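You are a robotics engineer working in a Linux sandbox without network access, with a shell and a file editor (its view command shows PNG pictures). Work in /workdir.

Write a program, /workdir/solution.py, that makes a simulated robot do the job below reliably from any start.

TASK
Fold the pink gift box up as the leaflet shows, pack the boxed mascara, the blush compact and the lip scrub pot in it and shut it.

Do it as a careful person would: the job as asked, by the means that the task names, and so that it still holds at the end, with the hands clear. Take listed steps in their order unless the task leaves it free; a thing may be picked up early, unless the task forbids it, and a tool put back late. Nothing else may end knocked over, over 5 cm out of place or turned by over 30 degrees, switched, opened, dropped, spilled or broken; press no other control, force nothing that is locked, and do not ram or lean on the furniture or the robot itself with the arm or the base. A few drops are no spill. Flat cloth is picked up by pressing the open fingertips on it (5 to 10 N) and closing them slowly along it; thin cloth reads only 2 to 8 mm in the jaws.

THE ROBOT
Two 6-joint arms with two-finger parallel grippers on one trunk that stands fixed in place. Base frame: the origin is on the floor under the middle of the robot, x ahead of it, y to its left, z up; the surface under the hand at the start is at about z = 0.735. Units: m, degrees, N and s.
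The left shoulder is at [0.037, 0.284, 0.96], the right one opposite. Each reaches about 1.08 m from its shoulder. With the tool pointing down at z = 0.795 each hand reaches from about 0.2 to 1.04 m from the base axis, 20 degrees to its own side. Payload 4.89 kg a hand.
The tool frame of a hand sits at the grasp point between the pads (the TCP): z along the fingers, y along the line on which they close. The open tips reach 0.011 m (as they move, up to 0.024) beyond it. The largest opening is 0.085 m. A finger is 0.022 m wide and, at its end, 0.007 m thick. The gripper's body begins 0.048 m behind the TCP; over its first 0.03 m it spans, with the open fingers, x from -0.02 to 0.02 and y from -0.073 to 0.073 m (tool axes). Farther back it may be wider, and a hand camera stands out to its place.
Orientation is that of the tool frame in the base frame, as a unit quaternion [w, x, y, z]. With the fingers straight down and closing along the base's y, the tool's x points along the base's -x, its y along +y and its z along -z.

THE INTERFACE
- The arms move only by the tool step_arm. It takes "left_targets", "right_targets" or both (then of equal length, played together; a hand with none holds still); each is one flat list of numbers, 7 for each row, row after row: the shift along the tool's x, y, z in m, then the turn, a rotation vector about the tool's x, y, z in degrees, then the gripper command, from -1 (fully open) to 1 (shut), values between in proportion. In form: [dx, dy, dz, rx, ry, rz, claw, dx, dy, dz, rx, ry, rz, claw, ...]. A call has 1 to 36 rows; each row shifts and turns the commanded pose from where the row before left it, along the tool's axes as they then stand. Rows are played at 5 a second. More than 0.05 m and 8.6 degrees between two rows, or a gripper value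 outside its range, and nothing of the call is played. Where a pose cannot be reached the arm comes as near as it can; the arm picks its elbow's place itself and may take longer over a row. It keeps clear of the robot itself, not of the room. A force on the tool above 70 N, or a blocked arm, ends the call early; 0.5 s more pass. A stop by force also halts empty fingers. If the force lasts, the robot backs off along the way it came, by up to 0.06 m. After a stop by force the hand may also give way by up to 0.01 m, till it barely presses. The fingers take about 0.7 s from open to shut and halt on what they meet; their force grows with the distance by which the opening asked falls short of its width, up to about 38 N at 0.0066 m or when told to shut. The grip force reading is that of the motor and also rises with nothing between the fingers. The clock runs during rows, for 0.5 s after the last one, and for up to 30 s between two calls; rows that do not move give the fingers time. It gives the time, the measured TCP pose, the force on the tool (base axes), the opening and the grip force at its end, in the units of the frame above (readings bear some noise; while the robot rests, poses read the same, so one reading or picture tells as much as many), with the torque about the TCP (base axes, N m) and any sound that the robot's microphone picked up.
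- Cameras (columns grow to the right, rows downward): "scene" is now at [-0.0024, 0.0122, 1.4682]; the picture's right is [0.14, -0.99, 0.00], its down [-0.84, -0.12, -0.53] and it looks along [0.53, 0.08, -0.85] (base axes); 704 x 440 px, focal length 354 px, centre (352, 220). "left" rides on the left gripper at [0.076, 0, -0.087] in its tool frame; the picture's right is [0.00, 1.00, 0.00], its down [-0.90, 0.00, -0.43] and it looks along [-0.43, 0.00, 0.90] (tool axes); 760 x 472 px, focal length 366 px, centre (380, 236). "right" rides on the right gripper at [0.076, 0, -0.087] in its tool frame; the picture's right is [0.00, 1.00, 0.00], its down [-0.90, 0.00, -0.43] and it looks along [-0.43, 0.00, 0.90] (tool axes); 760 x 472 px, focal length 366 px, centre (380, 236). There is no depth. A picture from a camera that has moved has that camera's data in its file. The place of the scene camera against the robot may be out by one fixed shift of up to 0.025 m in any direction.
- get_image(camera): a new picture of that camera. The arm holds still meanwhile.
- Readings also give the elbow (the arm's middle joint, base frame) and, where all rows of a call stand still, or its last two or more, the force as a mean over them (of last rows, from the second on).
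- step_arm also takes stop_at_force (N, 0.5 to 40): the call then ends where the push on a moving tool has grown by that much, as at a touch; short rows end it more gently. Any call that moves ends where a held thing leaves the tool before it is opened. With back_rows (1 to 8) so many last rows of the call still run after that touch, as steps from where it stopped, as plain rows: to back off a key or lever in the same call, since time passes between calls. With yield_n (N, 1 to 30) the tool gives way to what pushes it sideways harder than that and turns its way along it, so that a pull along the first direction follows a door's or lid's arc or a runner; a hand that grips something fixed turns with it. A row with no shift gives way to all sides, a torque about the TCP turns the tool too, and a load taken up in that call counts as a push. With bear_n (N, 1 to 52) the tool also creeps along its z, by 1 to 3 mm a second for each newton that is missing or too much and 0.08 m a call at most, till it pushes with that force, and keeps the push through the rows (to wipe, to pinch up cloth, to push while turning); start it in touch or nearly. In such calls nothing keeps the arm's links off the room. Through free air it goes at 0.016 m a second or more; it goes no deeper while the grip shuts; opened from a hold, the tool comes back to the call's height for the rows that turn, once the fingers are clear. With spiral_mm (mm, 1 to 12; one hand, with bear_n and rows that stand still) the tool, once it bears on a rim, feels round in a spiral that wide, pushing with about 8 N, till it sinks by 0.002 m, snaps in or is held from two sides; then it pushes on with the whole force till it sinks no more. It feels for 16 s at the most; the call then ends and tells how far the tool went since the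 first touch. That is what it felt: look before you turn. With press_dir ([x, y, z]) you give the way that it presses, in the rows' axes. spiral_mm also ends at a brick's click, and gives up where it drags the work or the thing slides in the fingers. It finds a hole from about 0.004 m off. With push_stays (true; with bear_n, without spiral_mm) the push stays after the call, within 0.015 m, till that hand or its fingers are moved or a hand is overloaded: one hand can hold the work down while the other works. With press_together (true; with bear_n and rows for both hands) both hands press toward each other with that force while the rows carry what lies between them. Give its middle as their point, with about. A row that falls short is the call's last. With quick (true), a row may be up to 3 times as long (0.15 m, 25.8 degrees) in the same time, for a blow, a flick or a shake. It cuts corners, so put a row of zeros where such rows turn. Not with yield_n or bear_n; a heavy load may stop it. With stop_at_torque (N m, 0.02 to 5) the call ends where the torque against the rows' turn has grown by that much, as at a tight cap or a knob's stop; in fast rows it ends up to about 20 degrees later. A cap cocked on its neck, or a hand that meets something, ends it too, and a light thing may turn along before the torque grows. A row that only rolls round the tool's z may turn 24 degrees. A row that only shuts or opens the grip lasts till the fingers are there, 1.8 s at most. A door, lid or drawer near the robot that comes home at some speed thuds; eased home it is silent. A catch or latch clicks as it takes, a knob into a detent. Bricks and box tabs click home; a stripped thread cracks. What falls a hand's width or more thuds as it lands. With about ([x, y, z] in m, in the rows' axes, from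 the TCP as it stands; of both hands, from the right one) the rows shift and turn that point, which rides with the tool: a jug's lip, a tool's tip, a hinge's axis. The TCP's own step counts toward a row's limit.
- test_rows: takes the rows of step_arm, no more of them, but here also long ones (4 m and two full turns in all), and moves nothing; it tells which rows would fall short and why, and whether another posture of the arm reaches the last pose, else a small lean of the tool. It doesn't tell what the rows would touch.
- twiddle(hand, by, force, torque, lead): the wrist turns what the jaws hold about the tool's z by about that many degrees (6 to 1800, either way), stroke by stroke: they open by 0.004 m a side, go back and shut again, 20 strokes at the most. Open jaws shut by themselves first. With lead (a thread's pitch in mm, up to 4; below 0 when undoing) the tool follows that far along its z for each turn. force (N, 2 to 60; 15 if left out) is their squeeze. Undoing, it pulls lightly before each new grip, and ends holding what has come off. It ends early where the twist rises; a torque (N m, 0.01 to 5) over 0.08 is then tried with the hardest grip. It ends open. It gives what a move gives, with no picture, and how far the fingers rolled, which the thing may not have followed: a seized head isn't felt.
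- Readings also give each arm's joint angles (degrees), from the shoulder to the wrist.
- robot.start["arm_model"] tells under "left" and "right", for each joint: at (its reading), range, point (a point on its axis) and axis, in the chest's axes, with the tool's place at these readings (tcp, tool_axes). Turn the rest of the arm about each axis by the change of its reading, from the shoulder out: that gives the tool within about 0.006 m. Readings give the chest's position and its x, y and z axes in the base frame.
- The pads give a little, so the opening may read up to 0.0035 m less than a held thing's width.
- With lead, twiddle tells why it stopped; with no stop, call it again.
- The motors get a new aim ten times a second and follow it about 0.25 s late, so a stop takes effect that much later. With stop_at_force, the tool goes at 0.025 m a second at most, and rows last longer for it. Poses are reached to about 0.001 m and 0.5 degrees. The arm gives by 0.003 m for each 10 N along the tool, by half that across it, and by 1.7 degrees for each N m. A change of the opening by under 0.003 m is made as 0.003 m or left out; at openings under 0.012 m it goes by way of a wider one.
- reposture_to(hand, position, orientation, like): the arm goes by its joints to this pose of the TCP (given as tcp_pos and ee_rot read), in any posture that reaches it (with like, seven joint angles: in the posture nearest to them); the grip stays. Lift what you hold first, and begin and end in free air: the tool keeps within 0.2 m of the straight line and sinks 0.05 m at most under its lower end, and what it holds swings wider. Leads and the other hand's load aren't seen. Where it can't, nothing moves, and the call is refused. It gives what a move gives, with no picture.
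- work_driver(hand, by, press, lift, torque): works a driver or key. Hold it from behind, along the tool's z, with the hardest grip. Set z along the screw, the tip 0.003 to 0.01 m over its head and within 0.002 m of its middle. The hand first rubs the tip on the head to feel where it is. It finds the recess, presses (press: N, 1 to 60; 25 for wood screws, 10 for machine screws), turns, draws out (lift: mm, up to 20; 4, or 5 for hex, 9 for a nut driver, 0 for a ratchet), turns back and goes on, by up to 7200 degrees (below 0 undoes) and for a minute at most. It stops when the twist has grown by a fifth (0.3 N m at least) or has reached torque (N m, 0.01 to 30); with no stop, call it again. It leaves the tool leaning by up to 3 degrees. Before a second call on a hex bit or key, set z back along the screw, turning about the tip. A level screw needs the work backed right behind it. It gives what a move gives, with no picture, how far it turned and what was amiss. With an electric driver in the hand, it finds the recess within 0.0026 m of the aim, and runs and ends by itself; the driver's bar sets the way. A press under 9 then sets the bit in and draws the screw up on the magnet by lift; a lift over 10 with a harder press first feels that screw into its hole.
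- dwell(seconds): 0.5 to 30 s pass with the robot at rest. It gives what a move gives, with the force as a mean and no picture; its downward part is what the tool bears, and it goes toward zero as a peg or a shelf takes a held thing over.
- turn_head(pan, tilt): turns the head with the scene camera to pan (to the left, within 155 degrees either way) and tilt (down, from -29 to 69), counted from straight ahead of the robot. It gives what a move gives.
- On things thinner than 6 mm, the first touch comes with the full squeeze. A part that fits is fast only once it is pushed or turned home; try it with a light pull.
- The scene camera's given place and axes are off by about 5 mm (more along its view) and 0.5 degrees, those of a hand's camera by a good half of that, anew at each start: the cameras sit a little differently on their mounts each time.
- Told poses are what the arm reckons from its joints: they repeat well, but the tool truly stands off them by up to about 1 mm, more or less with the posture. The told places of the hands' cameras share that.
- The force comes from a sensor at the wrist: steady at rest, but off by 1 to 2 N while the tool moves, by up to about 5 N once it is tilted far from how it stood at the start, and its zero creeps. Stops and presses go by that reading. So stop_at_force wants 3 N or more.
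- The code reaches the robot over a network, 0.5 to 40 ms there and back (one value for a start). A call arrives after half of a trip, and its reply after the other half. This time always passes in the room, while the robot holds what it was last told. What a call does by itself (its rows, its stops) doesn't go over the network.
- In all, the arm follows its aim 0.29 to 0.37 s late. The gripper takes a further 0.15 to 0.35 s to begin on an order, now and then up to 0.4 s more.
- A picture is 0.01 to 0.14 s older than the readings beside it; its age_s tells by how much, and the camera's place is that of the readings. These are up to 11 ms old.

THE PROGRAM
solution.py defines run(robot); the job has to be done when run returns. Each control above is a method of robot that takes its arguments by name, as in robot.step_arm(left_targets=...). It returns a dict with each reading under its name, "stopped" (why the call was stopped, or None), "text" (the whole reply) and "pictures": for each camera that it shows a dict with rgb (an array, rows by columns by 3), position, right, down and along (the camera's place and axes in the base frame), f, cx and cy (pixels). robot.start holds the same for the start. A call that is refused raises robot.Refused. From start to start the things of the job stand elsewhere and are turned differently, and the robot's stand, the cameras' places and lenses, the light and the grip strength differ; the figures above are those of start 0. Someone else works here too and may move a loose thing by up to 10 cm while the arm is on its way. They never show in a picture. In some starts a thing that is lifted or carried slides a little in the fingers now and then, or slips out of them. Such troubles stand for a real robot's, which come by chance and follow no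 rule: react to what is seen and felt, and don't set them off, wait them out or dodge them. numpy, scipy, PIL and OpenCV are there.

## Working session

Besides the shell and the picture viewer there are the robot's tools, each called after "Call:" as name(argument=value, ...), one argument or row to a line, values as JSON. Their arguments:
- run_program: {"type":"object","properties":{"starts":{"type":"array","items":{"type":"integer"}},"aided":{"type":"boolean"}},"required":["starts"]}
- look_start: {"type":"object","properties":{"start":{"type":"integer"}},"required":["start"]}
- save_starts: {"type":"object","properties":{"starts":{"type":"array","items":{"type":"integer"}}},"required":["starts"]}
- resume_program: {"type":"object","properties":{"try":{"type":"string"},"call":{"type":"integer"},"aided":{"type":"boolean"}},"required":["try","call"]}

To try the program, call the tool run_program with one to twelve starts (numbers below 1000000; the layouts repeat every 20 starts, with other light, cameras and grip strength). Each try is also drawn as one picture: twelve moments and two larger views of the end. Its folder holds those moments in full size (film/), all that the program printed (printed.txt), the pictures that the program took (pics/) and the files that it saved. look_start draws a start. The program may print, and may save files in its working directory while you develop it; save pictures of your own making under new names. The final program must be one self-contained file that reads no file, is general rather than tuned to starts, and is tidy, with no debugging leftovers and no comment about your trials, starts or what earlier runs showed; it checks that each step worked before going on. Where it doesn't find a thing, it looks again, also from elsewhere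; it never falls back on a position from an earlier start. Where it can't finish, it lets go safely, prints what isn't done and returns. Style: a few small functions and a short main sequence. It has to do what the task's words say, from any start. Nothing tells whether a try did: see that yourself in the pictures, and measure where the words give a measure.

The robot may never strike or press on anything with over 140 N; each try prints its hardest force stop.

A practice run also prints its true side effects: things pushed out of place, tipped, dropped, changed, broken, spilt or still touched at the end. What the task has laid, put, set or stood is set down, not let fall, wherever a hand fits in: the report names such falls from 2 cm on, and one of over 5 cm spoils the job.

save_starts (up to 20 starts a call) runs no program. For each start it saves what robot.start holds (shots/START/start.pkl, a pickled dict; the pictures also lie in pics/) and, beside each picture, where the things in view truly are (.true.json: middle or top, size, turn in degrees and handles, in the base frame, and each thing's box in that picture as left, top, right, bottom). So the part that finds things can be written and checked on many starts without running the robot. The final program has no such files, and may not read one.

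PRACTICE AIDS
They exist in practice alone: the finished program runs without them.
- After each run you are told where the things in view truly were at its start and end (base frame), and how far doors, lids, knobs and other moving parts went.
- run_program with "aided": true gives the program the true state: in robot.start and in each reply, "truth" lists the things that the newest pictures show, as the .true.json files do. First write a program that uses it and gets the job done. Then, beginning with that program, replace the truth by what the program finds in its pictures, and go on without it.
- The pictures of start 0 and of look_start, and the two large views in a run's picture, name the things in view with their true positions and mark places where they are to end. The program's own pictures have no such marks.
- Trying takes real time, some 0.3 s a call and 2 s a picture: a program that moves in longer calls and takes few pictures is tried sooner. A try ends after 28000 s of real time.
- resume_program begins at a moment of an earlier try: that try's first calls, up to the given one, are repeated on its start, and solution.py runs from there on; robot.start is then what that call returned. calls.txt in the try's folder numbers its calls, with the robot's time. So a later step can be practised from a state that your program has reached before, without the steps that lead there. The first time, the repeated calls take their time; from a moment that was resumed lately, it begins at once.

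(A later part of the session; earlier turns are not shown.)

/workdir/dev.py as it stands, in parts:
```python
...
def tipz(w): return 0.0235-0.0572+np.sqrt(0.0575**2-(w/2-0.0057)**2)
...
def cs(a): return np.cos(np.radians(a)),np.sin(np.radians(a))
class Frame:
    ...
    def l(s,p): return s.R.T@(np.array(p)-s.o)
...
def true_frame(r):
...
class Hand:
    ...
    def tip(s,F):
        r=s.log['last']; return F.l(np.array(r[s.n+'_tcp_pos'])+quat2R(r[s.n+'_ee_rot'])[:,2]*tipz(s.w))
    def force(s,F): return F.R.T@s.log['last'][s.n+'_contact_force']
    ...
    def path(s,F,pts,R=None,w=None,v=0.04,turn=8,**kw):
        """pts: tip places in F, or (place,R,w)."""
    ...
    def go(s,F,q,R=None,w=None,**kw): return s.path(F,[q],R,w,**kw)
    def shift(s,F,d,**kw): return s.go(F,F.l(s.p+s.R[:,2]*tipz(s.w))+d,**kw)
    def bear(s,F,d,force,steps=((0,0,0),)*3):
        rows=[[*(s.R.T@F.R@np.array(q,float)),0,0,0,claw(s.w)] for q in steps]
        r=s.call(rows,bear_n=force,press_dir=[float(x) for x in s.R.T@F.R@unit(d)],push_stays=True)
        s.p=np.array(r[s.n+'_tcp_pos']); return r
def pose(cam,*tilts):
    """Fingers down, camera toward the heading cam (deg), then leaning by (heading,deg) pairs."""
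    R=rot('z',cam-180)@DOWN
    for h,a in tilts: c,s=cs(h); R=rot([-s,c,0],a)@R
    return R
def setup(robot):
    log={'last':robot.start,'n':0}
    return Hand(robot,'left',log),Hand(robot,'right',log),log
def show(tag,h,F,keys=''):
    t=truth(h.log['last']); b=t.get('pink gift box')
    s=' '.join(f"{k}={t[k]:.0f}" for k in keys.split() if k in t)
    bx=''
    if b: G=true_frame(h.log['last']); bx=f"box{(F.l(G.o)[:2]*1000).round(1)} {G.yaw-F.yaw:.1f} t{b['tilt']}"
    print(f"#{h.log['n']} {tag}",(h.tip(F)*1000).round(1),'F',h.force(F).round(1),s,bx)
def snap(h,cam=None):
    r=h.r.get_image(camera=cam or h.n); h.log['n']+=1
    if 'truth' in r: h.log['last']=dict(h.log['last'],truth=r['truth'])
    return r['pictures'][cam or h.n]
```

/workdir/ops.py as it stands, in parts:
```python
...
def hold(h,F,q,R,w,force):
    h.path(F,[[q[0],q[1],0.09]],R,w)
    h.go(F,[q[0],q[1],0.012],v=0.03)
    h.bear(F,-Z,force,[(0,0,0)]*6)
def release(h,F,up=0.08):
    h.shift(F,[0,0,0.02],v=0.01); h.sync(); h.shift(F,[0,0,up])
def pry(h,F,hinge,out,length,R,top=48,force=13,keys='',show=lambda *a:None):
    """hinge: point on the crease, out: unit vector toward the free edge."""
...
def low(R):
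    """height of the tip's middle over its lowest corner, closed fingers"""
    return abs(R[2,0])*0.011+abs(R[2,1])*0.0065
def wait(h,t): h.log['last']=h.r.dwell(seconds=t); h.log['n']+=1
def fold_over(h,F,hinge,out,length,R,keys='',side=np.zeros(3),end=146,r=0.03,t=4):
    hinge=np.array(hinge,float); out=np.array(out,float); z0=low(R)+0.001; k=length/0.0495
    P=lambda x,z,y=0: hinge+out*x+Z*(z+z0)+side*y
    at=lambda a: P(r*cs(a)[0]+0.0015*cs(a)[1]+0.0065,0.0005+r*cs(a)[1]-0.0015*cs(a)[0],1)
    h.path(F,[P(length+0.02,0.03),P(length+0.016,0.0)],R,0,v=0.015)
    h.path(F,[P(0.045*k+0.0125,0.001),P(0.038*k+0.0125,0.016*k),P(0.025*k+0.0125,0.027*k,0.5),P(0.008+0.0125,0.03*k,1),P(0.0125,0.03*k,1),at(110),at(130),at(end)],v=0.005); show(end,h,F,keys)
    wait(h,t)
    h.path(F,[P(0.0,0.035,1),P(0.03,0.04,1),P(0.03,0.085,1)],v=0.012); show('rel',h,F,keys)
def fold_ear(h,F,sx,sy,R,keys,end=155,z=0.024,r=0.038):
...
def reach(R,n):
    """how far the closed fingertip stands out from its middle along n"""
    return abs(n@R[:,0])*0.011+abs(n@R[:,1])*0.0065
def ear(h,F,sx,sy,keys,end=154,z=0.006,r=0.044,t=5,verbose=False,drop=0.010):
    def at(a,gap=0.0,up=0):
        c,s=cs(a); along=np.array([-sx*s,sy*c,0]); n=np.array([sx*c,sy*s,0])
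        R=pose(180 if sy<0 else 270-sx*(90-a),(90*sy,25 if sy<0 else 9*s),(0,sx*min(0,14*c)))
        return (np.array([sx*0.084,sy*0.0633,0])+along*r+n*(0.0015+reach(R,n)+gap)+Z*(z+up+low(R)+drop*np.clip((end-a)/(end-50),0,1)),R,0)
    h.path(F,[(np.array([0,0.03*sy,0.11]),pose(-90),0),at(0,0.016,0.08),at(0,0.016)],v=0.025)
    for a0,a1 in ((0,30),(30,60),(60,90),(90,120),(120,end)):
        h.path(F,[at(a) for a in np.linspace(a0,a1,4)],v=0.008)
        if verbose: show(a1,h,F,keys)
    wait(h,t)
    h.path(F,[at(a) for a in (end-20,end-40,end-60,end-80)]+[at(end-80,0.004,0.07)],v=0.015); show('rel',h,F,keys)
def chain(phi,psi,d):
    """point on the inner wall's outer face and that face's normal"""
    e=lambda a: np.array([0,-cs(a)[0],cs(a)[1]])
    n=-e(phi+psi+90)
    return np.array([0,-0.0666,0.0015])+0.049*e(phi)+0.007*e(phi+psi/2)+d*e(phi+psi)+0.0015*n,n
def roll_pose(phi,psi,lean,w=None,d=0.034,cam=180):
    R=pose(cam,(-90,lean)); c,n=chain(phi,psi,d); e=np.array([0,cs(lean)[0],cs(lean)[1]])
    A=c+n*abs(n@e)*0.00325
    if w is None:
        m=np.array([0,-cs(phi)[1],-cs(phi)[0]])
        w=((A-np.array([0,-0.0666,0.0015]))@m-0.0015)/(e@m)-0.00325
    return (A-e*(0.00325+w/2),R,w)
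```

```bash
cd /workdir; cat > solution.py <<'EOF'
import sys; sys.path.insert(0,'/workdir')
from ops import *
def run(robot):
    L,R,log=setup(robot); snap(R,'scene'); F=true_frame(log['last'])
    A='LS RS LFE RFE FW WT IW'
    P=pose(180,(-90,20))
    R.path(F,[([0,-0.19,0.035],P,0),([0,-0.188,0.0035],P,0)],v=0.012)
    R.path(F,[[0,-0.178,0.004],[0,-0.173,0.02],[0,-0.1645,0.038]],v=0.005); show('k2',R,F,A)
    for k in [(30,45,25,0),(50,65,32,0.02),(65,80,35,0.036),(80,100,30,None),(90,115,20,None),(90,135,12,None),(90,150,8,None),(90,165,3,None),(90,178,0,None)]:
        R.path(F,[roll_pose(*k)],v=0.004,turn=2); show(k,R,F,A)
        if k[1] in(100,135): snap(R,'scene'); snap(R)
    R.path(F,[roll_pose(90,180,0,0.01)[:2]+(0.004,)]); wait(R,2); show('pinch',R,F,A); print(log['last']['right_gripper_width'])
    R.shift(F,[0,0,0],w=0.03); R.shift(F,[0,0,0.07]); R.shift(F,[0,-0.03,0.03]); show('rel',R,F,A); snap(R)
EOF
tail -1 runs/023_start19/calls.txt
```

```text
91 208.8 s step_arm
```

Call:
resume_program(
  try="023_start19",
  call=91,
  aided=true,
)

```text
start 19: the program ran to its end; ended at 239 s after 22 calls; force stops 0; side effects: gift is still touched; picture: runs/024_start19/film.png
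truly, at the start (base frame, m): pink gift box middle [0.432, 0.113, 0.736], turned 10.0 degrees; boxed mascara middle [0.445, -0.16, 0.749], turned 102.0 degrees; pink gift box inside top [0.431, 0.114, 0.738], turned 10.0 degrees; blush compact middle [0.522, -0.163, 0.748], turned 85.0 degrees; lip scrub pot middle [0.593, -0.129, 0.749], turned 106.0 degrees; gift box leaflet middle [0.724, 0.186, 0.868], turned -92.0 degrees; pink gift box right back ear middle [0.522, 0.221, 0.736], turned to 0.0 degrees (shut 90.0, open 0.0); pink gift box right side middle [0.539, 0.132, 0.736], turned to -0.0 degrees (shut 90.0, open 0.0); pink gift box back wall middle [0.415, 0.202, 0.736], turned to -0.0 degrees (shut 90.0, open 0.0); pink gift box right lid wing middle [0.496, 0.308, 0.736], turned to 0.0 degrees (shut 90.0, open 0.0); spares tray middle [0.523, -0.151, 0.743], turned 97.0 degrees; pink gift box lid middle [0.4, 0.287, 0.736], turned to -0.0 degrees (shut 90.0, open 0.0); pink gift box right front ear middle [0.555, 0.041, 0.736], turned to -0.0 degrees (shut 90.0, open 0.0); pink gift box front wall middle [0.448, 0.023, 0.736], turned to -0.0 degrees (shut 90.0, open 0.0); pink gift box wall top middle [0.453, -0.005, 0.736], turned to -0.0 degrees (shut 90.0, open 0.0); pink gift box inner wall middle [0.458, -0.032, 0.736], turned to 0.0 degrees (shut 90.0, open 0.0)
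truly, at the end (base frame, m): pink gift box middle [0.43, 0.141, 0.736], turned 10.0 degrees; boxed mascara middle [0.445, -0.16, 0.749], turned 102.0 degrees; pink gift box inside top [0.429, 0.143, 0.738], turned 10.0 degrees; blush compact middle [0.522, -0.163, 0.748], turned 85.0 degrees; lip scrub pot middle [0.593, -0.129, 0.749], turned 106.0 degrees; pink gift box back wall middle [0.413, 0.231, 0.736], turned to 0.0 degrees (shut 90.0, open 0.0); pink gift box left back ear middle [0.355, 0.193, 0.768], turned to 88.1 degrees (shut 90.0, open 0.0); pink gift box right back ear middle [0.484, 0.217, 0.769], turned to 87.9 degrees (shut 90.0, open 0.0); pink gift box left side middle [0.34, 0.125, 0.76], turned to 73.9 degrees (shut 90.0, open 0.0); pink gift box right side middle [0.521, 0.158, 0.76], turned to 69.5 degrees (shut 90.0, open 0.0); pink gift box right front ear middle [0.506, 0.089, 0.77], turned to 86.9 degrees (shut 90.0, open 0.0); pink gift box left front ear middle [0.38, 0.067, 0.768], turned to 87.6 degrees (shut 90.0, open 0.0); pink gift box lid middle [0.398, 0.316, 0.736], turned to -0.0 degrees (shut 90.0, open 0.0); pink gift box front wall middle [0.446, 0.052, 0.737], turned to 0.3 degrees (shut 90.0, open 0.0); pink gift box wall top middle [0.451, 0.024, 0.737], turned to 6.0 degrees (shut 90.0, open 0.0); pink gift box inner wall middle [0.456, -0.002, 0.745], turned to 10.6 degrees (shut 90.0, open 0.0)
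truly, parts that move: pink gift box right back ear turns from 90 (shut) to 0 (open) degrees: 0 at the start, -1.1 to 152.2 on the way, 87.9 at the end; pink gift box right side turns from 90 (shut) to 0 (open) degrees: -0 at the start, -0 to 87.6 on the way, 69.5 at the end; pink gift box back wall turns from 90 (shut) to 0 (open) degrees: -0 at the start, -0 to -0 on the way, 0 at the end; pink gift box right lid wing turns from 90 (shut) to 0 (open) degrees: 0 at the start, 0 to 0.1 on the way, 0.1 at the end; pink gift box lid turns from 90 (shut) to 0 (open) degrees: -0 at the start, -0 to -0 on the way, -0 at the end; pink gift box right front ear turns from 90 (shut) to 0 (open) degrees: -0 at the start, -0 to 87 on the way, 86.9 at the end; pink gift box front wall turns from 90 (shut) to 0 (open) degrees: -0 at the start, -0 to 0.9 on the way, 0.3 at the end; pink gift box wall top turns from 90 (shut) to 0 (open) degrees: -0 at the start, -0 to 21.6 on the way, 6 at the end
#3 k2 [   0.1 -165.3   37.1] F [ 1.1  0.4 -1.9] LS=74 RS=70 LFE=88 RFE=87 FW=0 WT=6 IW=11 box[0. 0.] 0.0 t0
#4 (30, 45, 25, 0) [  -0.3 -129.9   61.1] F [ 1.7  1.  -1.6] LS=74 RS=70 LFE=88 RFE=87 FW=0 WT=6 IW=11 box[ 0.1 -0. ] 0.0 t0
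#5 (50, 65, 32, 0.02) [ -0.6 -99.7  70.7] F [ 2.5  1.5 -1. ] LS=74 RS=70 LFE=88 RFE=87 FW=0 WT=6 IW=11 box[ 0.1 -0. ] 0.0 t0
#6 (65, 80, 35, 0.036) [ -0.6 -76.7  61.3] F [ 2.1  1.4 -1.9] LS=74 RS=70 LFE=88 RFE=87 FW=0 WT=6 IW=11 box[ 0.1 -0. ] 0.0 t0
#7 (80, 100, 30, None) [ -1.1 -57.3  46.6] F [ 1.7  1.2 -1.7] LS=74 RS=70 LFE=88 RFE=87 FW=0 WT=6 IW=11 box[ 0.1 -0. ] 0.0 t0
#10 (90, 115, 20, None) [ -0.1 -50.4  35.2] F [ 1.4  0.5 -0.9] LS=74 RS=70 LFE=88 RFE=87 FW=0 WT=6 IW=11 box[ 0.2 -0. ] -0.0 t0
#11 (90, 135, 12, None) [ -0.7 -52.7  27.6] F [ 1.5  0.8 -1. ] LS=74 RS=70 LFE=88 RFE=87 FW=0 WT=6 IW=11 box[ 0.2 -0. ] -0.0 t0
#14 (90, 150, 8, None) [ -0.7 -55.2  22.8] F [ 0.5 -0.2  0. ] LS=74 RS=70 LFE=88 RFE=87 FW=0 WT=6 IW=11 box[ 0.2 -0. ] -0.0 t0
#15 (90, 165, 3, None) [ -0.1 -58.5  19.3] F [ 1.   0.6 -0.3] LS=74 RS=70 LFE=88 RFE=87 FW=0 WT=6 IW=11 box[ 0.2 -0. ] -0.0 t0
#16 (90, 178, 0, None) [ -0.7 -62.9  15.7] F [ 0.4 -0.2 -0.1] LS=74 RS=70 LFE=88 RFE=87 FW=0 WT=6 IW=11 box[ 0.3 -0.1] -0.1 t0
#18 pinch [  0.1 -62.9  16.4] F [0.6 0.4 0. ] LS=74 RS=70 LFE=88 RFE=87 FW=0 WT=6 IW=11 box[ 0.3 -0.1] -0.1 t0
0.0027
#21 rel [  0.6 -94.1 116.1] F [-0.1 -0.1 -0.2] LS=74 RS=70 LFE=88 RFE=87 FW=0 WT=6 IW=11 box[ 0.3 -0.1] -0.1 t0
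```

```bash
cd /workdir; sed -i 's/\[\[0,-0.178,0.004\],\[0,-0.173,0.02\],\[0,-0.1645,0.038\]\]/[[0,-0.172,0.0035],[0,-0.162,0.018],[0,-0.151,0.038]]/' solution.py; grep -n "0.172" solution.py
```

```text
8:    R.path(F,[[0,-0.172,0.0035],[0,-0.162,0.018],[0,-0.151,0.038]],v=0.005); show('k2',R,F,A)
```

Call:
resume_program(
  try="023_start19",
  call=91,
  aided=true,
)

```text
start 19: the program ran to its end; ended at 238 s after 22 calls; force stops 2, the hardest at 92 N; side effects: gift is still touched; picture: runs/025_start19/film.png
truly, at the start (base frame, m): pink gift box middle [0.432, 0.113, 0.736], turned 10.0 degrees; boxed mascara middle [0.445, -0.16, 0.749], turned 102.0 degrees; pink gift box inside top [0.431, 0.114, 0.738], turned 10.0 degrees; blush compact middle [0.522, -0.163, 0.748], turned 85.0 degrees; lip scrub pot middle [0.593, -0.129, 0.749], turned 106.0 degrees; gift box leaflet middle [0.724, 0.186, 0.868], turned -92.0 degrees; pink gift box right back ear middle [0.522, 0.221, 0.736], turned to 0.0 degrees (shut 90.0, open 0.0); pink gift box right side middle [0.539, 0.132, 0.736], turned to -0.0 degrees (shut 90.0, open 0.0); pink gift box back wall middle [0.415, 0.202, 0.736], turned to -0.0 degrees (shut 90.0, open 0.0); pink gift box right lid wing middle [0.496, 0.308, 0.736], turned to 0.0 degrees (shut 90.0, open 0.0); spares tray middle [0.523, -0.151, 0.743], turned 97.0 degrees; pink gift box lid middle [0.4, 0.287, 0.736], turned to -0.0 degrees (shut 90.0, open 0.0); pink gift box right front ear middle [0.555, 0.041, 0.736], turned to -0.0 degrees (shut 90.0, open 0.0); pink gift box front wall middle [0.448, 0.023, 0.736], turned to -0.0 degrees (shut 90.0, open 0.0); pink gift box wall top middle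 [0.453, -0.005, 0.736], turned to -0.0 degrees (shut 90.0, open 0.0); pink gift box inner wall middle [0.458, -0.032, 0.736], turned to 0.0 degrees (shut 90.0, open 0.0)
truly, at the end (base frame, m): pink gift box middle [0.431, 0.146, 0.736], turned 11.0 degrees; boxed mascara middle [0.445, -0.16, 0.749], turned 102.0 degrees; pink gift box inside top [0.431, 0.147, 0.738], turned 11.0 degrees; blush compact middle [0.522, -0.163, 0.748], turned 85.0 degrees; lip scrub pot middle [0.593, -0.129, 0.749], turned 106.0 degrees; pink gift box back wall middle [0.414, 0.235, 0.737], turned to 0.0 degrees (shut 90.0, open 0.0); pink gift box left back ear middle [0.358, 0.197, 0.766], turned to 88.1 degrees (shut 90.0, open 0.0); pink gift box right back ear middle [0.48, 0.221, 0.766], turned to 87.9 degrees (shut 90.0, open 0.0); pink gift box left side middle [0.344, 0.129, 0.761], turned to 79.3 degrees (shut 90.0, open 0.0); pink gift box right side middle [0.518, 0.163, 0.761], turned to 78.5 degrees (shut 90.0, open 0.0); pink gift box inner wall middle [0.448, 0.055, 0.805], turned to 31.8 degrees (shut 90.0, open 0.0); pink gift box left front ear middle [0.384, 0.071, 0.766], turned to 87.8 degrees (shut 90.0, open 0.0); pink gift box right front ear middle [0.502, 0.094, 0.766], turned to 87.0 degrees (shut 90.0, open 0.0); pink gift box front wall middle [0.446, 0.066, 0.756], turned to 52.6 degrees (shut 90.0, open 0.0); pink gift box wall top middle [0.449, 0.05, 0.779], turned to 20.5 degrees (shut 90.0, open 0.0); pink gift box lid middle [0.397, 0.32, 0.737], turned to -0.0 degrees (shut 90.0, open 0.0)
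truly, parts that move: pink gift box right back ear turns from 90 (shut) to 0 (open) degrees: 0 at the start, 0 to 87.9 on the way, 87.9 at the end; pink gift box right side turns from 90 (shut) to 0 (open) degrees: -0 at the start, -0 to 83.9 on the way, 78.5 at the end; pink gift box back wall turns from 90 (shut) to 0 (open) degrees: -0 at the start, -0 to -0 on the way, 0 at the end; pink gift box right lid wing turns from 90 (shut) to 0 (open) degrees: 0 at the start, 0 to 0 on the way, 0 at the end; pink gift box lid turns from 90 (shut) to 0 (open) degrees: -0 at the start, -0 to -0 on the way, -0 at the end; pink gift box right front ear turns from 90 (shut) to 0 (open) degrees: -0 at the start, -0 to 124.5 on the way, 87 at the end; pink gift box front wall turns from 90 (shut) to 0 (open) degrees: -0 at the start, -0 to 94.3 on the way, 52.6 at the end; pink gift box wall top turns from 90 (shut) to 0 (open) degrees: -0 at the start, -0 to 41 on the way, 20.5 at the end
#3 k2 [  -0.  -153.    38.2] F [ 0.6 -3.8  0.6] LS=74 RS=70 LFE=88 RFE=87 FW=6 WT=22 IW=33 box[0.3 0.1] 0.2 t0
#4 (30, 45, 25, 0) [   0.1 -130.4   62. ] F [ 1.2 -1.1 -1.8] LS=74 RS=70 LFE=88 RFE=87 FW=26 WT=23 IW=31 box[0.3 0.1] 0.2 t0
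#5 (50, 65, 32, 0.02) [ -0.2 -99.6  71.7] F [ 0.8 -1.4  1.2] LS=74 RS=70 LFE=88 RFE=87 FW=52 WT=27 IW=33 box[0.3 0.1] 0.2 t0
#6 (65, 80, 35, 0.036) [ -0.  -76.7  63.3] F [ 2.5 -0.2  3. ] LS=74 RS=70 LFE=88 RFE=87 FW=71 WT=32 IW=35 box[0.3 0.1] 0.2 t0
#7 (80, 100, 30, None) [ -0.1 -56.   52. ] F [-0.3  3.4  9.7] LS=76 RS=73 LFE=104 RFE=111 FW=87 WT=40 IW=40 box[0.3 0.1] 0.2 t0
#10 (90, 115, 20, None) [  0.  -48.9  47.9] F [-4.  -2.2 25.8] LS=80 RS=79 LFE=116 RFE=124 FW=94 WT=39 IW=47 box[0.3 0.1] 0.2 t0
#11 (90, 135, 12, None) [  0.1 -48.7  49.7] F [-7.1 -0.5 46.1] LS=81 RS=81 LFE=116 RFE=124 FW=94 WT=37 IW=53 box[0.4 0.1] 0.2 t0
#14 (90, 150, 8, None) [  0.3 -48.4  49.7] F [-12.1   4.2  57.5] LS=82 RS=82 LFE=115 RFE=124 FW=93 WT=34 IW=58 box[0.4 0.1] 0.2 t0
#15 (90, 165, 3, None) [  0.1 -49.2  50.1] F [-12.7  11.1  65.3] LS=83 RS=83 LFE=115 RFE=124 FW=93 WT=32 IW=62 box[0.4 0.1] 0.2 t0
  ! right stopped in row 2 (right hand): the force on the tool passed its limit at 74 N (the readings are from after the stop); the commanded pose is now the measured one
#16 (90, 178, 0, None) [  1.7 -50.2  53. ] F [-0.7 -5.1  8.9] LS=83 RS=84 LFE=112 RFE=117 FW=92 WT=35 IW=60 box[1.3 1.9] 0.3 t0
  ! right stopped in row 1 (right hand): the force on the tool passed its limit at 92 N (the readings are from after the stop); the commanded pose is now the measured one
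#18 pinch [  3.5 -52.5  56.9] F [-0.2 -3.8  9.4] LS=81 RS=83 LFE=113 RFE=124 FW=93 WT=41 IW=44 box[2.2 4. ] 0.5 t0
0.0
#21 rel [  3.4 -81.4 153.7] F [ 0.7 -0.3 -0.1] LS=79 RS=78 LFE=88 RFE=87 FW=53 WT=20 IW=32 box[2.2 4. ] 0.5 t0
```

```bash
cd /workdir
cat > solution.py <<'EOF'
import sys; sys.path.insert(0,'/workdir')
from ops import *
def run(robot):
    L,R,log=setup(robot); snap(R,'scene'); F=true_frame(log['last'])
    A='LS LFE LBE FW BW'; RR=pose(-90,(-90,22)); z0=low(RR)+0.001; r=0.03
    at=lambda a: np.array([-0.084-(r*cs(a)[0]+0.0015*cs(a)[1]+0.0065),-0.03,z0+0.0005+r*cs(a)[1]-0.0015*cs(a)[0]])
    def back(a):
        R.path(F,[at(b) for b in np.arange(a,60,-10)],v=0.004); show('  rel',R,F,A); R.path(F,[at(b) for b in np.arange(70,a,10)],v=0.008)
    for t in (4,10,30,30):
        R.go(F,at(146),v=0.004); wait(R,t); show(t,R,F,A); back(146)
    for a in (152,158,164,170):
        R.go(F,at(a),v=0.002); wait(R,10); show(a,R,F,A); snap(R); back(a)
EOF
```

```text
(no output)
```

Call:
resume_program(
  try="019_start19",
  call=16,
  aided=true,
)

```text
start 19: the program ran to its end; ended at 213 s after 37 calls; force stops 0; side effects: gift is still touched; gift left side is still touched; picture: runs/026_start19/film.png
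truly, at the start (base frame, m): pink gift box middle [0.432, 0.113, 0.736], turned 10.0 degrees; boxed mascara middle [0.445, -0.16, 0.749], turned 102.0 degrees; pink gift box inside top [0.431, 0.114, 0.738], turned 10.0 degrees; blush compact middle [0.522, -0.163, 0.748], turned 85.0 degrees; lip scrub pot middle [0.593, -0.129, 0.749], turned 106.0 degrees; gift box leaflet middle [0.724, 0.186, 0.868], turned -92.0 degrees; pink gift box right back ear middle [0.522, 0.221, 0.736], turned to 0.0 degrees (shut 90.0, open 0.0); pink gift box right side middle [0.539, 0.132, 0.736], turned to -0.0 degrees (shut 90.0, open 0.0); pink gift box back wall middle [0.415, 0.202, 0.736], turned to -0.0 degrees (shut 90.0, open 0.0); pink gift box right lid wing middle [0.496, 0.308, 0.736], turned to 0.0 degrees (shut 90.0, open 0.0); spares tray middle [0.523, -0.151, 0.743], turned 97.0 degrees; pink gift box lid middle [0.4, 0.287, 0.736], turned to -0.0 degrees (shut 90.0, open 0.0); pink gift box right front ear middle [0.555, 0.041, 0.736], turned to -0.0 degrees (shut 90.0, open 0.0); pink gift box front wall middle [0.448, 0.023, 0.736], turned to -0.0 degrees (shut 90.0, open 0.0); pink gift box wall top middle [0.453, -0.005, 0.736], turned to -0.0 degrees (shut 90.0, open 0.0); pink gift box inner wall middle [0.458, -0.032, 0.736], turned to 0.0 degrees (shut 90.0, open 0.0)
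truly, at the end (base frame, m): pink gift box middle [0.436, 0.114, 0.736], turned 12.0 degrees; boxed mascara middle [0.445, -0.16, 0.749], turned 102.0 degrees; pink gift box inside top [0.436, 0.116, 0.738], turned 12.0 degrees; blush compact middle [0.522, -0.163, 0.748], turned 85.0 degrees; lip scrub pot middle [0.593, -0.129, 0.749], turned 106.0 degrees; pink gift box left front ear middle [0.381, 0.02, 0.768], turned to -51.7 degrees (shut 90.0, open 0.0); pink gift box left side middle [0.375, 0.101, 0.748], turned to 152.2 degrees (shut 90.0, open 0.0); pink gift box back wall middle [0.418, 0.203, 0.736], turned to 0.0 degrees (shut 90.0, open 0.0); pink gift box left back ear middle [0.349, 0.178, 0.767], turned to -51.7 degrees (shut 90.0, open 0.0); pink gift box front wall middle [0.455, 0.024, 0.737], turned to -0.0 degrees (shut 90.0, open 0.0); pink gift box wall top middle [0.46, -0.003, 0.737], turned to -0.0 degrees (shut 90.0, open 0.0); pink gift box right side middle [0.543, 0.136, 0.737], turned to 0.0 degrees (shut 90.0, open 0.0); pink gift box right back ear middle [0.525, 0.224, 0.737], turned to 0.1 degrees (shut 90.0, open 0.0); pink gift box inner wall middle [0.466, -0.03, 0.737], turned to -0.0 degrees (shut 90.0, open 0.0); pink gift box lid middle [0.401, 0.288, 0.737], turned to -0.0 degrees (shut 90.0, open 0.0); pink gift box right front ear middle [0.561, 0.045, 0.737], turned to 0.0 degrees (shut 90.0, open 0.0)
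truly, parts that move: pink gift box right back ear turns from 90 (shut) to 0 (open) degrees: 0 at the start, 0 to 0.1 on the way, 0.1 at the end; pink gift box right side turns from 90 (shut) to 0 (open) degrees: -0 at the start, -0 to -0 on the way, 0 at the end; pink gift box back wall turns from 90 (shut) to 0 (open) degrees: -0 at the start, -0 to -0 on the way, 0 at the end; pink gift box right lid wing turns from 90 (shut) to 0 (open) degrees: 0 at the start, 0 to 0 on the way, 0 at the end; pink gift box lid turns from 90 (shut) to 0 (open) degrees: -0 at the start, -0 to -0 on the way, -0 at the end; pink gift box right front ear turns from 90 (shut) to 0 (open) degrees: -0 at the start, -0 to -0 on the way, 0 at the end; pink gift box front wall turns from 90 (shut) to 0 (open) degrees: -0 at the start, -0 to -0 on the way, -0 at the end; pink gift box wall top turns from 90 (shut) to 0 (open) degrees: -0 at the start, -0 to -0 on the way, -0 at the end
#3 4 [-66.2 -30.2  23.9] F [-4.1  0.9  6.7] LS=140 LFE=-12 LBE=-12 FW=0 BW=0 box[ 0.1 -0. ] 0.1 t0
#4   rel [-103.   -30.7   29.9] F [ 1.2  1.2 -0.7] LS=84 LFE=-1 LBE=-1 FW=0 BW=0 box[ 0.1 -0. ] 0.1 t0
#7 10 [-67.2 -30.2  23.2] F [-5.3  1.   5.2] LS=140 LFE=-12 LBE=-12 FW=0 BW=0 box[0.1 0.1] 0.1 t0
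#8   rel [-102.7  -30.    29.7] F [ 1.   1.2 -0.2] LS=84 LFE=-1 LBE=-1 FW=0 BW=0 box[0.1 0.1] 0.1 t0
#11 30 [-67.2 -30.4  22.9] F [-5.   1.4  5.8] LS=140 LFE=-12 LBE=-12 FW=0 BW=0 box[0.4 0.1] 0.2 t0
#12   rel [-103.2  -30.4   29.5] F [ 1.3  1.1 -0.9] LS=84 LFE=-1 LBE=-1 FW=0 BW=0 box[0.4 0.1] 0.2 t0
#15 30 [-67.2 -30.1  22.6] F [-5.1  1.1  4.6] LS=140 LFE=-11 LBE=-11 FW=0 BW=0 box[ 0.8 -0. ] 0.4 t0
#16   rel [-104.   -30.8   28.8] F [ 1.7  0.2 -1.4] LS=84 LFE=-1 LBE=-1 FW=0 BW=0 box[ 0.8 -0. ] 0.4 t0
#19 152 [-66.3 -30.6  21.1] F [-5.9 -0.5  9.8] LS=143 LFE=-20 LBE=-20 FW=0 BW=0 box[ 1.  -0.1] 0.5 t0
#21   rel [-106.6  -30.6   28.4] F [ 1.4  0.4 -1.5] LS=85 LFE=-8 LBE=-8 FW=0 BW=0 box[ 1.  -0.1] 0.5 t0
#24 158 [-65.7 -30.5  19.3] F [-7.8  0.1 11.7] LS=147 LFE=-28 LBE=-28 FW=0 BW=0 box[ 1.  -0.1] 0.6 t0
#26   rel [-103.9  -30.3   30.1] F [ 1.5  0.7 -1. ] LS=87 LFE=-13 LBE=-13 FW=0 BW=0 box[ 1.  -0.1] 0.6 t0
#29 164 [-64.3 -30.3  16.6] F [-5.   1.2  8.8] LS=155 LFE=-59 LBE=-59 FW=0 BW=0 box[ 1.1 -0. ] 0.6 t0
#31   rel [-106.3  -30.6   28.3] F [ 1.3  1.1 -1. ] LS=92 LFE=-31 LBE=-31 FW=-0 BW=0 box[ 1.1 -0. ] 0.6 t0
#34 170 [-63.3 -30.4  15. ] F [-4.8  0.7 14. ] LS=159 LFE=-72 LBE=-72 FW=-0 BW=0 box[1.3 0.1] 0.9 t0
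#36   rel [-103.   -30.4   30.4] F [ 1.6  1.  -1.4] LS=95 LFE=-41 LBE=-41 FW=-0 BW=0 box[1.3 0.1] 0.9 t0
```

```bash
cd /workdir
python - <<'EOF'
s=open('ops.py').read()
s=s.replace("at(110),at(130),at(end)],v=0.005); show(end,h,F,keys)","at(110),at(130)],v=0.005); h.path(F,[at(145),at(end)],v=0.002); show(end,h,F,keys)")
s=s.replace("end=146,r=0.03,t=4","end=167,r=0.03,t=8")
s=s.replace("h.path(F,[P(0.0,0.035,1),P(0.03,0.04,1),P(0.03,0.085,1)],v=0.012)","h.path(F,[at(a) for a in (150,130,110,90,75)],v=0.006); h.path(F,[P(0.03,0.04,1),P(0.03,0.085,1)],v=0.02)")
i=s.index("def ear(h"); j=s.index("def chain")
s=s[:i]+'''def ear(h,F,sx,sy,keys,end=154,z=0.007,r=0.044,t=7,verbose=False):
    def at(a,gap=0.0,up=0):
        c,s=cs(a); along=np.array([-sx*s,sy*c,0]); n=np.array([sx*c,sy*s,0])
        R=pose(180 if sy<0 else 270-sx*(90-max(a,0)),(90*sy,25 if sy<0 else 9*max(s,0)),(0,sx*min(0,14*c)))
        lift=np.interp(a,[0,45,90,150],[0,0.003,0.002,0])
        return (np.array([sx*0.084,sy*0.0633,0])+along*r+n*(0.0015+reach(R,n)+gap)+Z*(z+up+low(R)+lift),R,0)
    h.path(F,[(np.array([0,0.03*sy,0.11]),pose(-90),0),at(-42,0.008,0.08),at(-42,0.008)],v=0.025)
    for a0,a1 in ((-42,0),(0,30),(30,60),(60,90),(90,120),(120,end)):
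        h.path(F,[at(a) for a in np.linspace(a0,a1,4)[1:]],v=0.008)
        if verbose: show(a1,h,F,keys)
    wait(h,t)
    h.path(F,[at(a) for a in (end-20,end-40,end-60,end-80)]+[at(end-80,0.004,0.07)],v=0.015); show('rel',h,F,keys)
def nudge(h,F,sx,keys):
    R=pose(180,(-90,20))
    h.path(F,[[sx*0.112,-0.02,0.09],[sx*0.112,-0.02,0.036]],R,0,v=0.025)
    h.path(F,[[sx*0.0955,-0.02,0.036]],v=0.003); show('nudge',h,F,keys)
    h.path(F,[[sx*0.108,-0.02,0.036],[sx*0.108,-0.02,0.1]],v=0.02); show('rel',h,F,keys)
'''+s[j:]
open('ops.py','w').write(s)
EOF
cat > solution.py <<'EOF'
import sys; sys.path.insert(0,'/workdir')
from ops import *
def run(robot):
    L,R,log=setup(robot); F=true_frame(robot.start)
    A='LS RS LFE RFE LBE RBE FW WT IW BW'
    now=lambda: true_frame(log['last'])
    RR=pose(-90,(-90,22)); RL=pose(90,(90,22))
    hold(L,F,[0,0.02],RL,0,35); snap(L); show('hold',L,F)
    for sx,k in((-1,'LS LFE'),(1,'RS RFE')):
        out=np.array([sx,0,0.]); 
        pry(R,now(),[sx*0.084,0.01,0],out,0.0495,RR,keys=k)
        fold_over(R,now(),[sx*0.084,0.0,0],out,0.0495,RR,k,side=np.array([0,-0.03,0]))
    for sx,sy,k in((1,-1,'RS RFE'),(-1,-1,'LS LFE')): ear(R,now(),sx,sy,k,verbose=sx>0)
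    release(L,F); hold(L,now(),[0,0.2],pose(180,(90,25),(0,8)),0,25); snap(R,'scene')
    for sx,sy,k in((-1,1,'LS LBE'),(1,1,'RS RBE')): ear(R,now(),sx,sy,k,verbose=sx>0)
    R.path(now(),[([0,0,0.12],pose(-90),0)])
    nudge(R,now(),1,'RS'); nudge(R,now(),-1,'LS')
    R.path(now(),[([0,-0.15,0.1],pose(180),0)]); release(L,F)
    hold(L,now(),[0,0.035],pose(180,(90,30)),0,8); L.bear(F,-Z,8,[(0,0.003,0)]*10); L.bear(F,-Z,35); snap(R,'scene'); show('held',L,F,A)
    pry(R,now(),[0,-0.119,0],[0,-1,0],0.052,pose(180),keys='FW WT IW')
    F=now(); P=pose(180,(-90,20)); A='LS RS LFE RFE FW WT IW'
    R.path(F,[([0,-0.19,0.035],P,0),([0,-0.188,0.0035],P,0)],v=0.012)
    R.path(F,[[0,-0.172,0.0035],[0,-0.162,0.018],[0,-0.151,0.038]],v=0.005); show('k2',R,F,A)
    for k in [(30,45,25,0),(50,65,32,0.02),(65,80,35,0.036),(80,100,30,None),(90,115,20,None),(90,135,12,None),(90,150,8,None),(90,165,3,None),(90,178,0,None)]:
        R.path(F,[roll_pose(*k)],v=0.004,turn=2); show(k,R,F,A)
        if np.linalg.norm(R.force(F))>25: return
    R.path(F,[roll_pose(90,180,0,0.01)[:2]+(0.004,)]); wait(R,2); show('pinch',R,F,A); print(log['last']['right_gripper_width'])
    R.shift(F,[0,0,0],w=0.03); R.shift(F,[0,0,0.07]); R.shift(F,[0,-0.03,0.03]); show('rel',R,F,A); snap(R)
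EOF
```

```text
(no output)
```

Call:
run_program(
  starts=[19],
  aided=true,
)

```text
start 19: the program ran to its end; ended at 279 s after 121 calls; force stops 0; side effects: gift is still touched; picture: runs/027_start19/film.png
truly, at the start (base frame, m): pink gift box middle [0.432, 0.113, 0.736], turned 10.0 degrees; boxed mascara middle [0.445, -0.16, 0.749], turned 102.0 degrees; pink gift box inside top [0.431, 0.114, 0.738], turned 10.0 degrees; blush compact middle [0.522, -0.163, 0.748], turned 85.0 degrees; lip scrub pot middle [0.593, -0.129, 0.749], turned 106.0 degrees; gift box leaflet middle [0.724, 0.186, 0.868], turned -92.0 degrees; pink gift box right back ear middle [0.522, 0.221, 0.736], turned to 0.0 degrees (shut 90.0, open 0.0); pink gift box right side middle [0.539, 0.132, 0.736], turned to -0.0 degrees (shut 90.0, open 0.0); pink gift box back wall middle [0.415, 0.202, 0.736], turned to -0.0 degrees (shut 90.0, open 0.0); pink gift box right lid wing middle [0.496, 0.308, 0.736], turned to 0.0 degrees (shut 90.0, open 0.0); spares tray middle [0.523, -0.151, 0.743], turned 97.0 degrees; pink gift box lid middle [0.4, 0.287, 0.736], turned to -0.0 degrees (shut 90.0, open 0.0); pink gift box right front ear middle [0.555, 0.041, 0.736], turned to -0.0 degrees (shut 90.0, open 0.0); pink gift box front wall middle [0.448, 0.023, 0.736], turned to -0.0 degrees (shut 90.0, open 0.0); pink gift box wall top middle [0.453, -0.005, 0.736], turned to -0.0 degrees (shut 90.0, open 0.0); pink gift box inner wall middle [0.458, -0.032, 0.736], turned to 0.0 degrees (shut 90.0, open 0.0)
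truly, at the end (base frame, m): pink gift box middle [0.43, 0.141, 0.736], turned 11.0 degrees; boxed mascara middle [0.445, -0.16, 0.749], turned 102.0 degrees; pink gift box inside top [0.429, 0.143, 0.738], turned 11.0 degrees; blush compact middle [0.522, -0.163, 0.748], turned 85.0 degrees; lip scrub pot middle [0.593, -0.129, 0.749], turned 106.0 degrees; pink gift box back wall middle [0.413, 0.231, 0.736], turned to 0.0 degrees (shut 90.0, open 0.0); pink gift box left back ear middle [0.363, 0.193, 0.761], turned to 90.5 degrees (shut 90.0, open 0.0); pink gift box right back ear middle [0.474, 0.215, 0.762], turned to 88.7 degrees (shut 90.0, open 0.0); pink gift box inner wall middle [0.444, 0.066, 0.795], turned to 37.3 degrees (shut 90.0, open 0.0); pink gift box left side middle [0.347, 0.126, 0.761], turned to 90.4 degrees (shut 90.0, open 0.0); pink gift box wall top middle [0.447, 0.046, 0.778], turned to 55.6 degrees (shut 90.0, open 0.0); pink gift box right side middle [0.513, 0.157, 0.761], turned to 87.9 degrees (shut 90.0, open 0.0); pink gift box front wall middle [0.445, 0.06, 0.756], turned to 50.4 degrees (shut 90.0, open 0.0); pink gift box left front ear middle [0.388, 0.069, 0.761], turned to 89.4 degrees (shut 90.0, open 0.0); pink gift box right front ear middle [0.496, 0.089, 0.762], turned to 88.7 degrees (shut 90.0, open 0.0); pink gift box lid middle [0.397, 0.316, 0.737], turned to -0.0 degrees (shut 90.0, open 0.0)
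truly, parts that move: pink gift box right back ear turns from 90 (shut) to 0 (open) degrees: 0 at the start, -31.3 to 151.3 on the way, 88.7 at the end; pink gift box right side turns from 90 (shut) to 0 (open) degrees: -0 at the start, -0 to 147.6 on the way, 87.9 at the end; pink gift box back wall turns from 90 (shut) to 0 (open) degrees: -0 at the start, -0 to -0 on the way, 0 at the end; pink gift box right lid wing turns from 90 (shut) to 0 (open) degrees: 0 at the start, 0 to 0.1 on the way, 0.1 at the end; pink gift box lid turns from 90 (shut) to 0 (open) degrees: -0 at the start, -0 to -0 on the way, -0 at the end; pink gift box right front ear turns from 90 (shut) to 0 (open) degrees: -0 at the start, -31.3 to 150.3 on the way, 88.7 at the end; pink gift box front wall turns from 90 (shut) to 0 (open) degrees: -0 at the start, -0 to 90.5 on the way, 50.4 at the end; pink gift box wall top turns from 90 (shut) to 0 (open) degrees: -0 at the start, -0 to 97.3 on the way, 55.6 at the end
54 [53.1 28.9 10.8] F [-0.8 -0.6  0.3] RS=79 RBE=151 box[ 0.1 -0.1] 0.0 t0
#78 rel [45.9 92.  82.8] F [ 0.6 -0.2  0. ] RS=79 RBE=89 box[0.2 0.1] 0.1 t0
#81 nudge [ 95.2 -19.6  37. ] F [ 2.4  0.6 -1.6] RS=92 box[-0.2 -0.1] -0.1 t0
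#82 rel [107.7 -19.7 101.3] F [ 1.4  1.4 -1.4] RS=88 box[-0.2 -0.1] -0.1 t0
#84 nudge [-96.1 -19.   37.1] F [ 0.6  0.7 -0.9] LS=90 box[ 0. -0.] -0.0 t0
#85 rel [-108.5  -19.3  101.7] F [ 2.   1.6 -1.6] LS=90 box[ 0. -0.] -0.0 t0
#94 held [ 1.4 64.9  3.5] F [-3.1 -3.  33.5] LS=90 RS=88 LFE=91 RFE=88 LBE=90 RBE=89 FW=0 WT=-0 IW=-0 BW=0 box[ 1.8 28.2] 0.2 t0
#104 off [  -0.9 -176.5   37.9] F [ 0.3 -0.3 -0.3] FW=0 WT=6 IW=10 box[0.5 1.1] -0.2 t0
#106 k2 [  -0.  -152.5   38.4] F [ 0.2 -4.4  1. ] LS=90 RS=88 LFE=91 RFE=88 FW=5 WT=25 IW=32 box[0.5 0.5] 0.3 t0
#107 (30, 45, 25, 0) [  -0.  -130.    61.5] F [ 1.4 -0.3 -2.1] LS=90 RS=88 LFE=91 RFE=88 FW=25 WT=27 IW=31 box[0.5 0.5] 0.3 t0
#108 (50, 65, 32, 0.02) [  0.2 -98.5  72. ] F [ 1.2 -0.4  0.1] LS=90 RS=88 LFE=91 RFE=88 FW=52 WT=30 IW=30 box[0.5 0.5] 0.3 t0
#109 (65, 80, 35, 0.036) [  0.3 -76.2  62.1] F [2.1 0.2 1.5] LS=90 RS=88 LFE=91 RFE=88 FW=67 WT=43 IW=31 box[0.5 0.5] 0.3 t0
#110 (80, 100, 30, None) [  0.4 -56.8  47.6] F [1.2 1.2 2.5] LS=90 RS=88 LFE=91 RFE=89 FW=81 WT=62 IW=31 box[0.6 0.5] 0.3 t0
#111 (90, 115, 20, None) [  0.3 -50.   36.1] F [2.1 0.7 2.6] LS=90 RS=88 LFE=91 RFE=93 FW=90 WT=78 IW=31 box[0.6 0.5] 0.3 t0
  ! right stopped in row 4 (right hand): the held thing left the tool; the commanded pose is now the measured one
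#112 (90, 135, 12, None) [  0.1 -51.8  29.9] F [2.5 1.6 1.3] LS=90 RS=90 LFE=90 RFE=90 FW=89 WT=96 IW=30 box[0.6 0.5] 0.3 t0
  ! right stopped in row 3 (right hand): the held thing left the tool; the commanded pose is now the measured one
#113 (90, 150, 8, None) [ -0.1 -54.4  24.7] F [3.1 2.2 0.3] LS=90 RS=90 LFE=90 RFE=90 FW=89 WT=97 IW=46 box[0.6 0.5] 0.3 t0
  ! right stopped in row 3 (right hand): the held thing left the tool; the commanded pose is now the measured one
#114 (90, 165, 3, None) [  0.5 -57.8  20.1] F [-1.7  1.8  0.1] LS=90 RS=90 LFE=90 RFE=90 FW=89 WT=97 IW=62 box[0.8 0.5] 0.3 t0
#115 (90, 178, 0, None) [  0.7 -58.3  20.1] F [-0.1 11.   4.8] LS=90 RS=90 LFE=90 RFE=90 FW=89 WT=96 IW=64 box[0.7 0.1] 0.3 t0
#117 pinch [  0.8 -59.2  20.2] F [-0.8 10.4  7.1] LS=90 RS=90 LFE=90 RFE=90 FW=89 WT=94 IW=67 box[ 0.8 -0.5] 0.4 t0
0.0201
#120 rel [  0.4 -93.9 117.5] F [ 0.9  0.  -0.1] LS=90 RS=88 LFE=89 RFE=89 FW=50 WT=56 IW=37 box[ 0.8 -0.5] 0.4 t0
```

```bash
cd /workdir; head -24 runs/027_start19/printed.txt; sed -n 110,119p runs/027_start19/calls.txt; cat > solution.py <<'EOF'
import sys; sys.path.insert(0,'/workdir')
from ops import *
def run(robot):
    L,R,log=setup(robot); snap(R,'scene'); F=true_frame(log['last']); snap(R)
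    A='LS RS LFE RFE FW WT IW'
    p=R.tip(F); R.w=0.004; p=F.l(R.p+R.R[:,2]*tipz(R.w))
    for lean in (3,6,9,12,15,18,12,6,0):
        R.path(F,[([0,-0.0605,p[2]+0.008*np.radians(lean)],pose(180,(-90,lean)),0.004)],v=0.002,turn=1); show(lean,R,F,A); print('   ',log['last']['right_gripper_width'],log['last']['right_grasp_force'])
    R.shift(F,[0,0,0],w=0.03); R.shift(F,[0,0,0.07]); R.shift(F,[0,-0.03,0.03]); show('rel',R,F,A); snap(R)
EOF
```

```text
#4 hold [ 0.1 20.1  6.3] F [-5.9  0.8 32.7]  box[0. 0.] -0.0 t0
#14 off [-136.9   10.8   40. ] F [ 1.4  0.6 -0.7] LS=21 LFE=0 box[3.4 0.3] 0.4 t0
#17 167 [-63.8 -29.9  20.9] F [-10.4  -1.5  18.5] LS=147 LFE=-27 box[ 0.1 -0. ] 0.0 t0
#20 rel [-113.8  -30.8   89.5] F [ 1.6  0.7 -0.7] LS=92 LFE=-35 box[0.2 0. ] 0.1 t0
#30 off [137.4  11.4  38.5] F [ 1.1  0.8 -0.8] RS=23 RFE=0 box[-0.9 -0. ] -0.2 t0
#33 167 [ 65.1 -29.9  22.5] F [ 7.6 -1.2 16.9] RS=144 RFE=-20 box[-0.2 -0. ] 0.0 t0
#36 rel [113.7 -30.3  90.2] F [ 1.5  0.7 -1.1] RS=87 RFE=-14 box[-0.2 -0. ] 0.0 t0
#38 0 [  95.8 -106.8   10. ] F [ 1.5  1.1 -0.7] RS=87 RFE=3 box[0. 0.] 0.0 t0
#39 30 [  73.5 -108.3   11.5] F [ 2.4  0.2 -1.2] RS=87 RFE=31 box[0. 0.] 0.0 t0
#40 60 [ 51.7 -96.2  12.4] F [ 1.9  0.4 -0.8] RS=88 RFE=59 box[0. 0.] 0.0 t0
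#41 90 [ 39.1 -70.6  12.2] F [ 1.4 -0.6 -1.3] RS=88 RFE=92 box[0. 0.] 0.0 t0
#42 120 [ 39.2 -51.   12.9] F [ 1.6 -0.8 -0.4] RS=86 RFE=118 box[0. 0.] 0.0 t0
#43 154 [ 52.2 -29.2  12.2] F [ 0.4  0.  -0.4] RS=82 RFE=150 box[0. 0.] 0.0 t0
#45 rel [ 44.7 -89.   82.4] F [ 1.3  1.3 -1.7] RS=82 RFE=89 box[ 0.1 -0. ] -0.0 t0
#54 rel [-46.4 -88.4  82.9] F [ 1.7  1.1 -1.8] LS=87 LFE=91 box[0. 0.] 0.0 t0
#69 rel [-46.6  92.   82.1] F [ 0.2 -0.4  0.2] LS=84 LBE=91 box[0.2 0. ] -0.1 t0
#71 0 [ 96.2 107.2   8.4] F [ 1.3 -0.  -0.1] RS=92 RBE=1 box[ 0.2 -0. ] 0.1 t0
#72 30 [ 73.  107.8  11. ] F [0.8 0.8 0.2] RS=89 RBE=30 box[ 0.2 -0. ] 0.1 t0
#73 60 [51.7 96.2 13.2] F [1.5 0.1 0.4] RS=86 RBE=61 box[ 0.2 -0. ] 0.1 t0
#74 90 [39.4 76.3 13. ] F [0.2 0.1 0.9] RS=86 RBE=89 box[ 0.2 -0. ] 0.1 t0
#75 120 [38.5 52.7 11.4] F [-1.4 -1.1  0.9] RS=84 RBE=118 box[ 0.2 -0. ] 0.1 t0
#76 154 [53.1 28.9 10.8] F [-0.8 -0.6  0.3] RS=79 RBE=151 box[ 0.1 -0.1] 0.0 t0
#78 rel [45.9 92.  82.8] F [ 0.6 -0.2  0. ] RS=79 RBE=89 box[0.2 0.1] 0.1 t0
#81 nudge [ 95.2 -19.6  37. ] F [ 2.4  0.6 -1.6] RS=92 box[-0.2 -0.1] -0.1 t0
110 262.7 s step_arm
111 264.5 s step_arm
112 266.6 s step_arm
113 268.3 s step_arm
114 270.5 s step_arm
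115 272.1 s step_arm
116 272.9 s step_arm
117 275.5 s dwell
118 277.1 s step_arm
119 278.1 s step_arm
```

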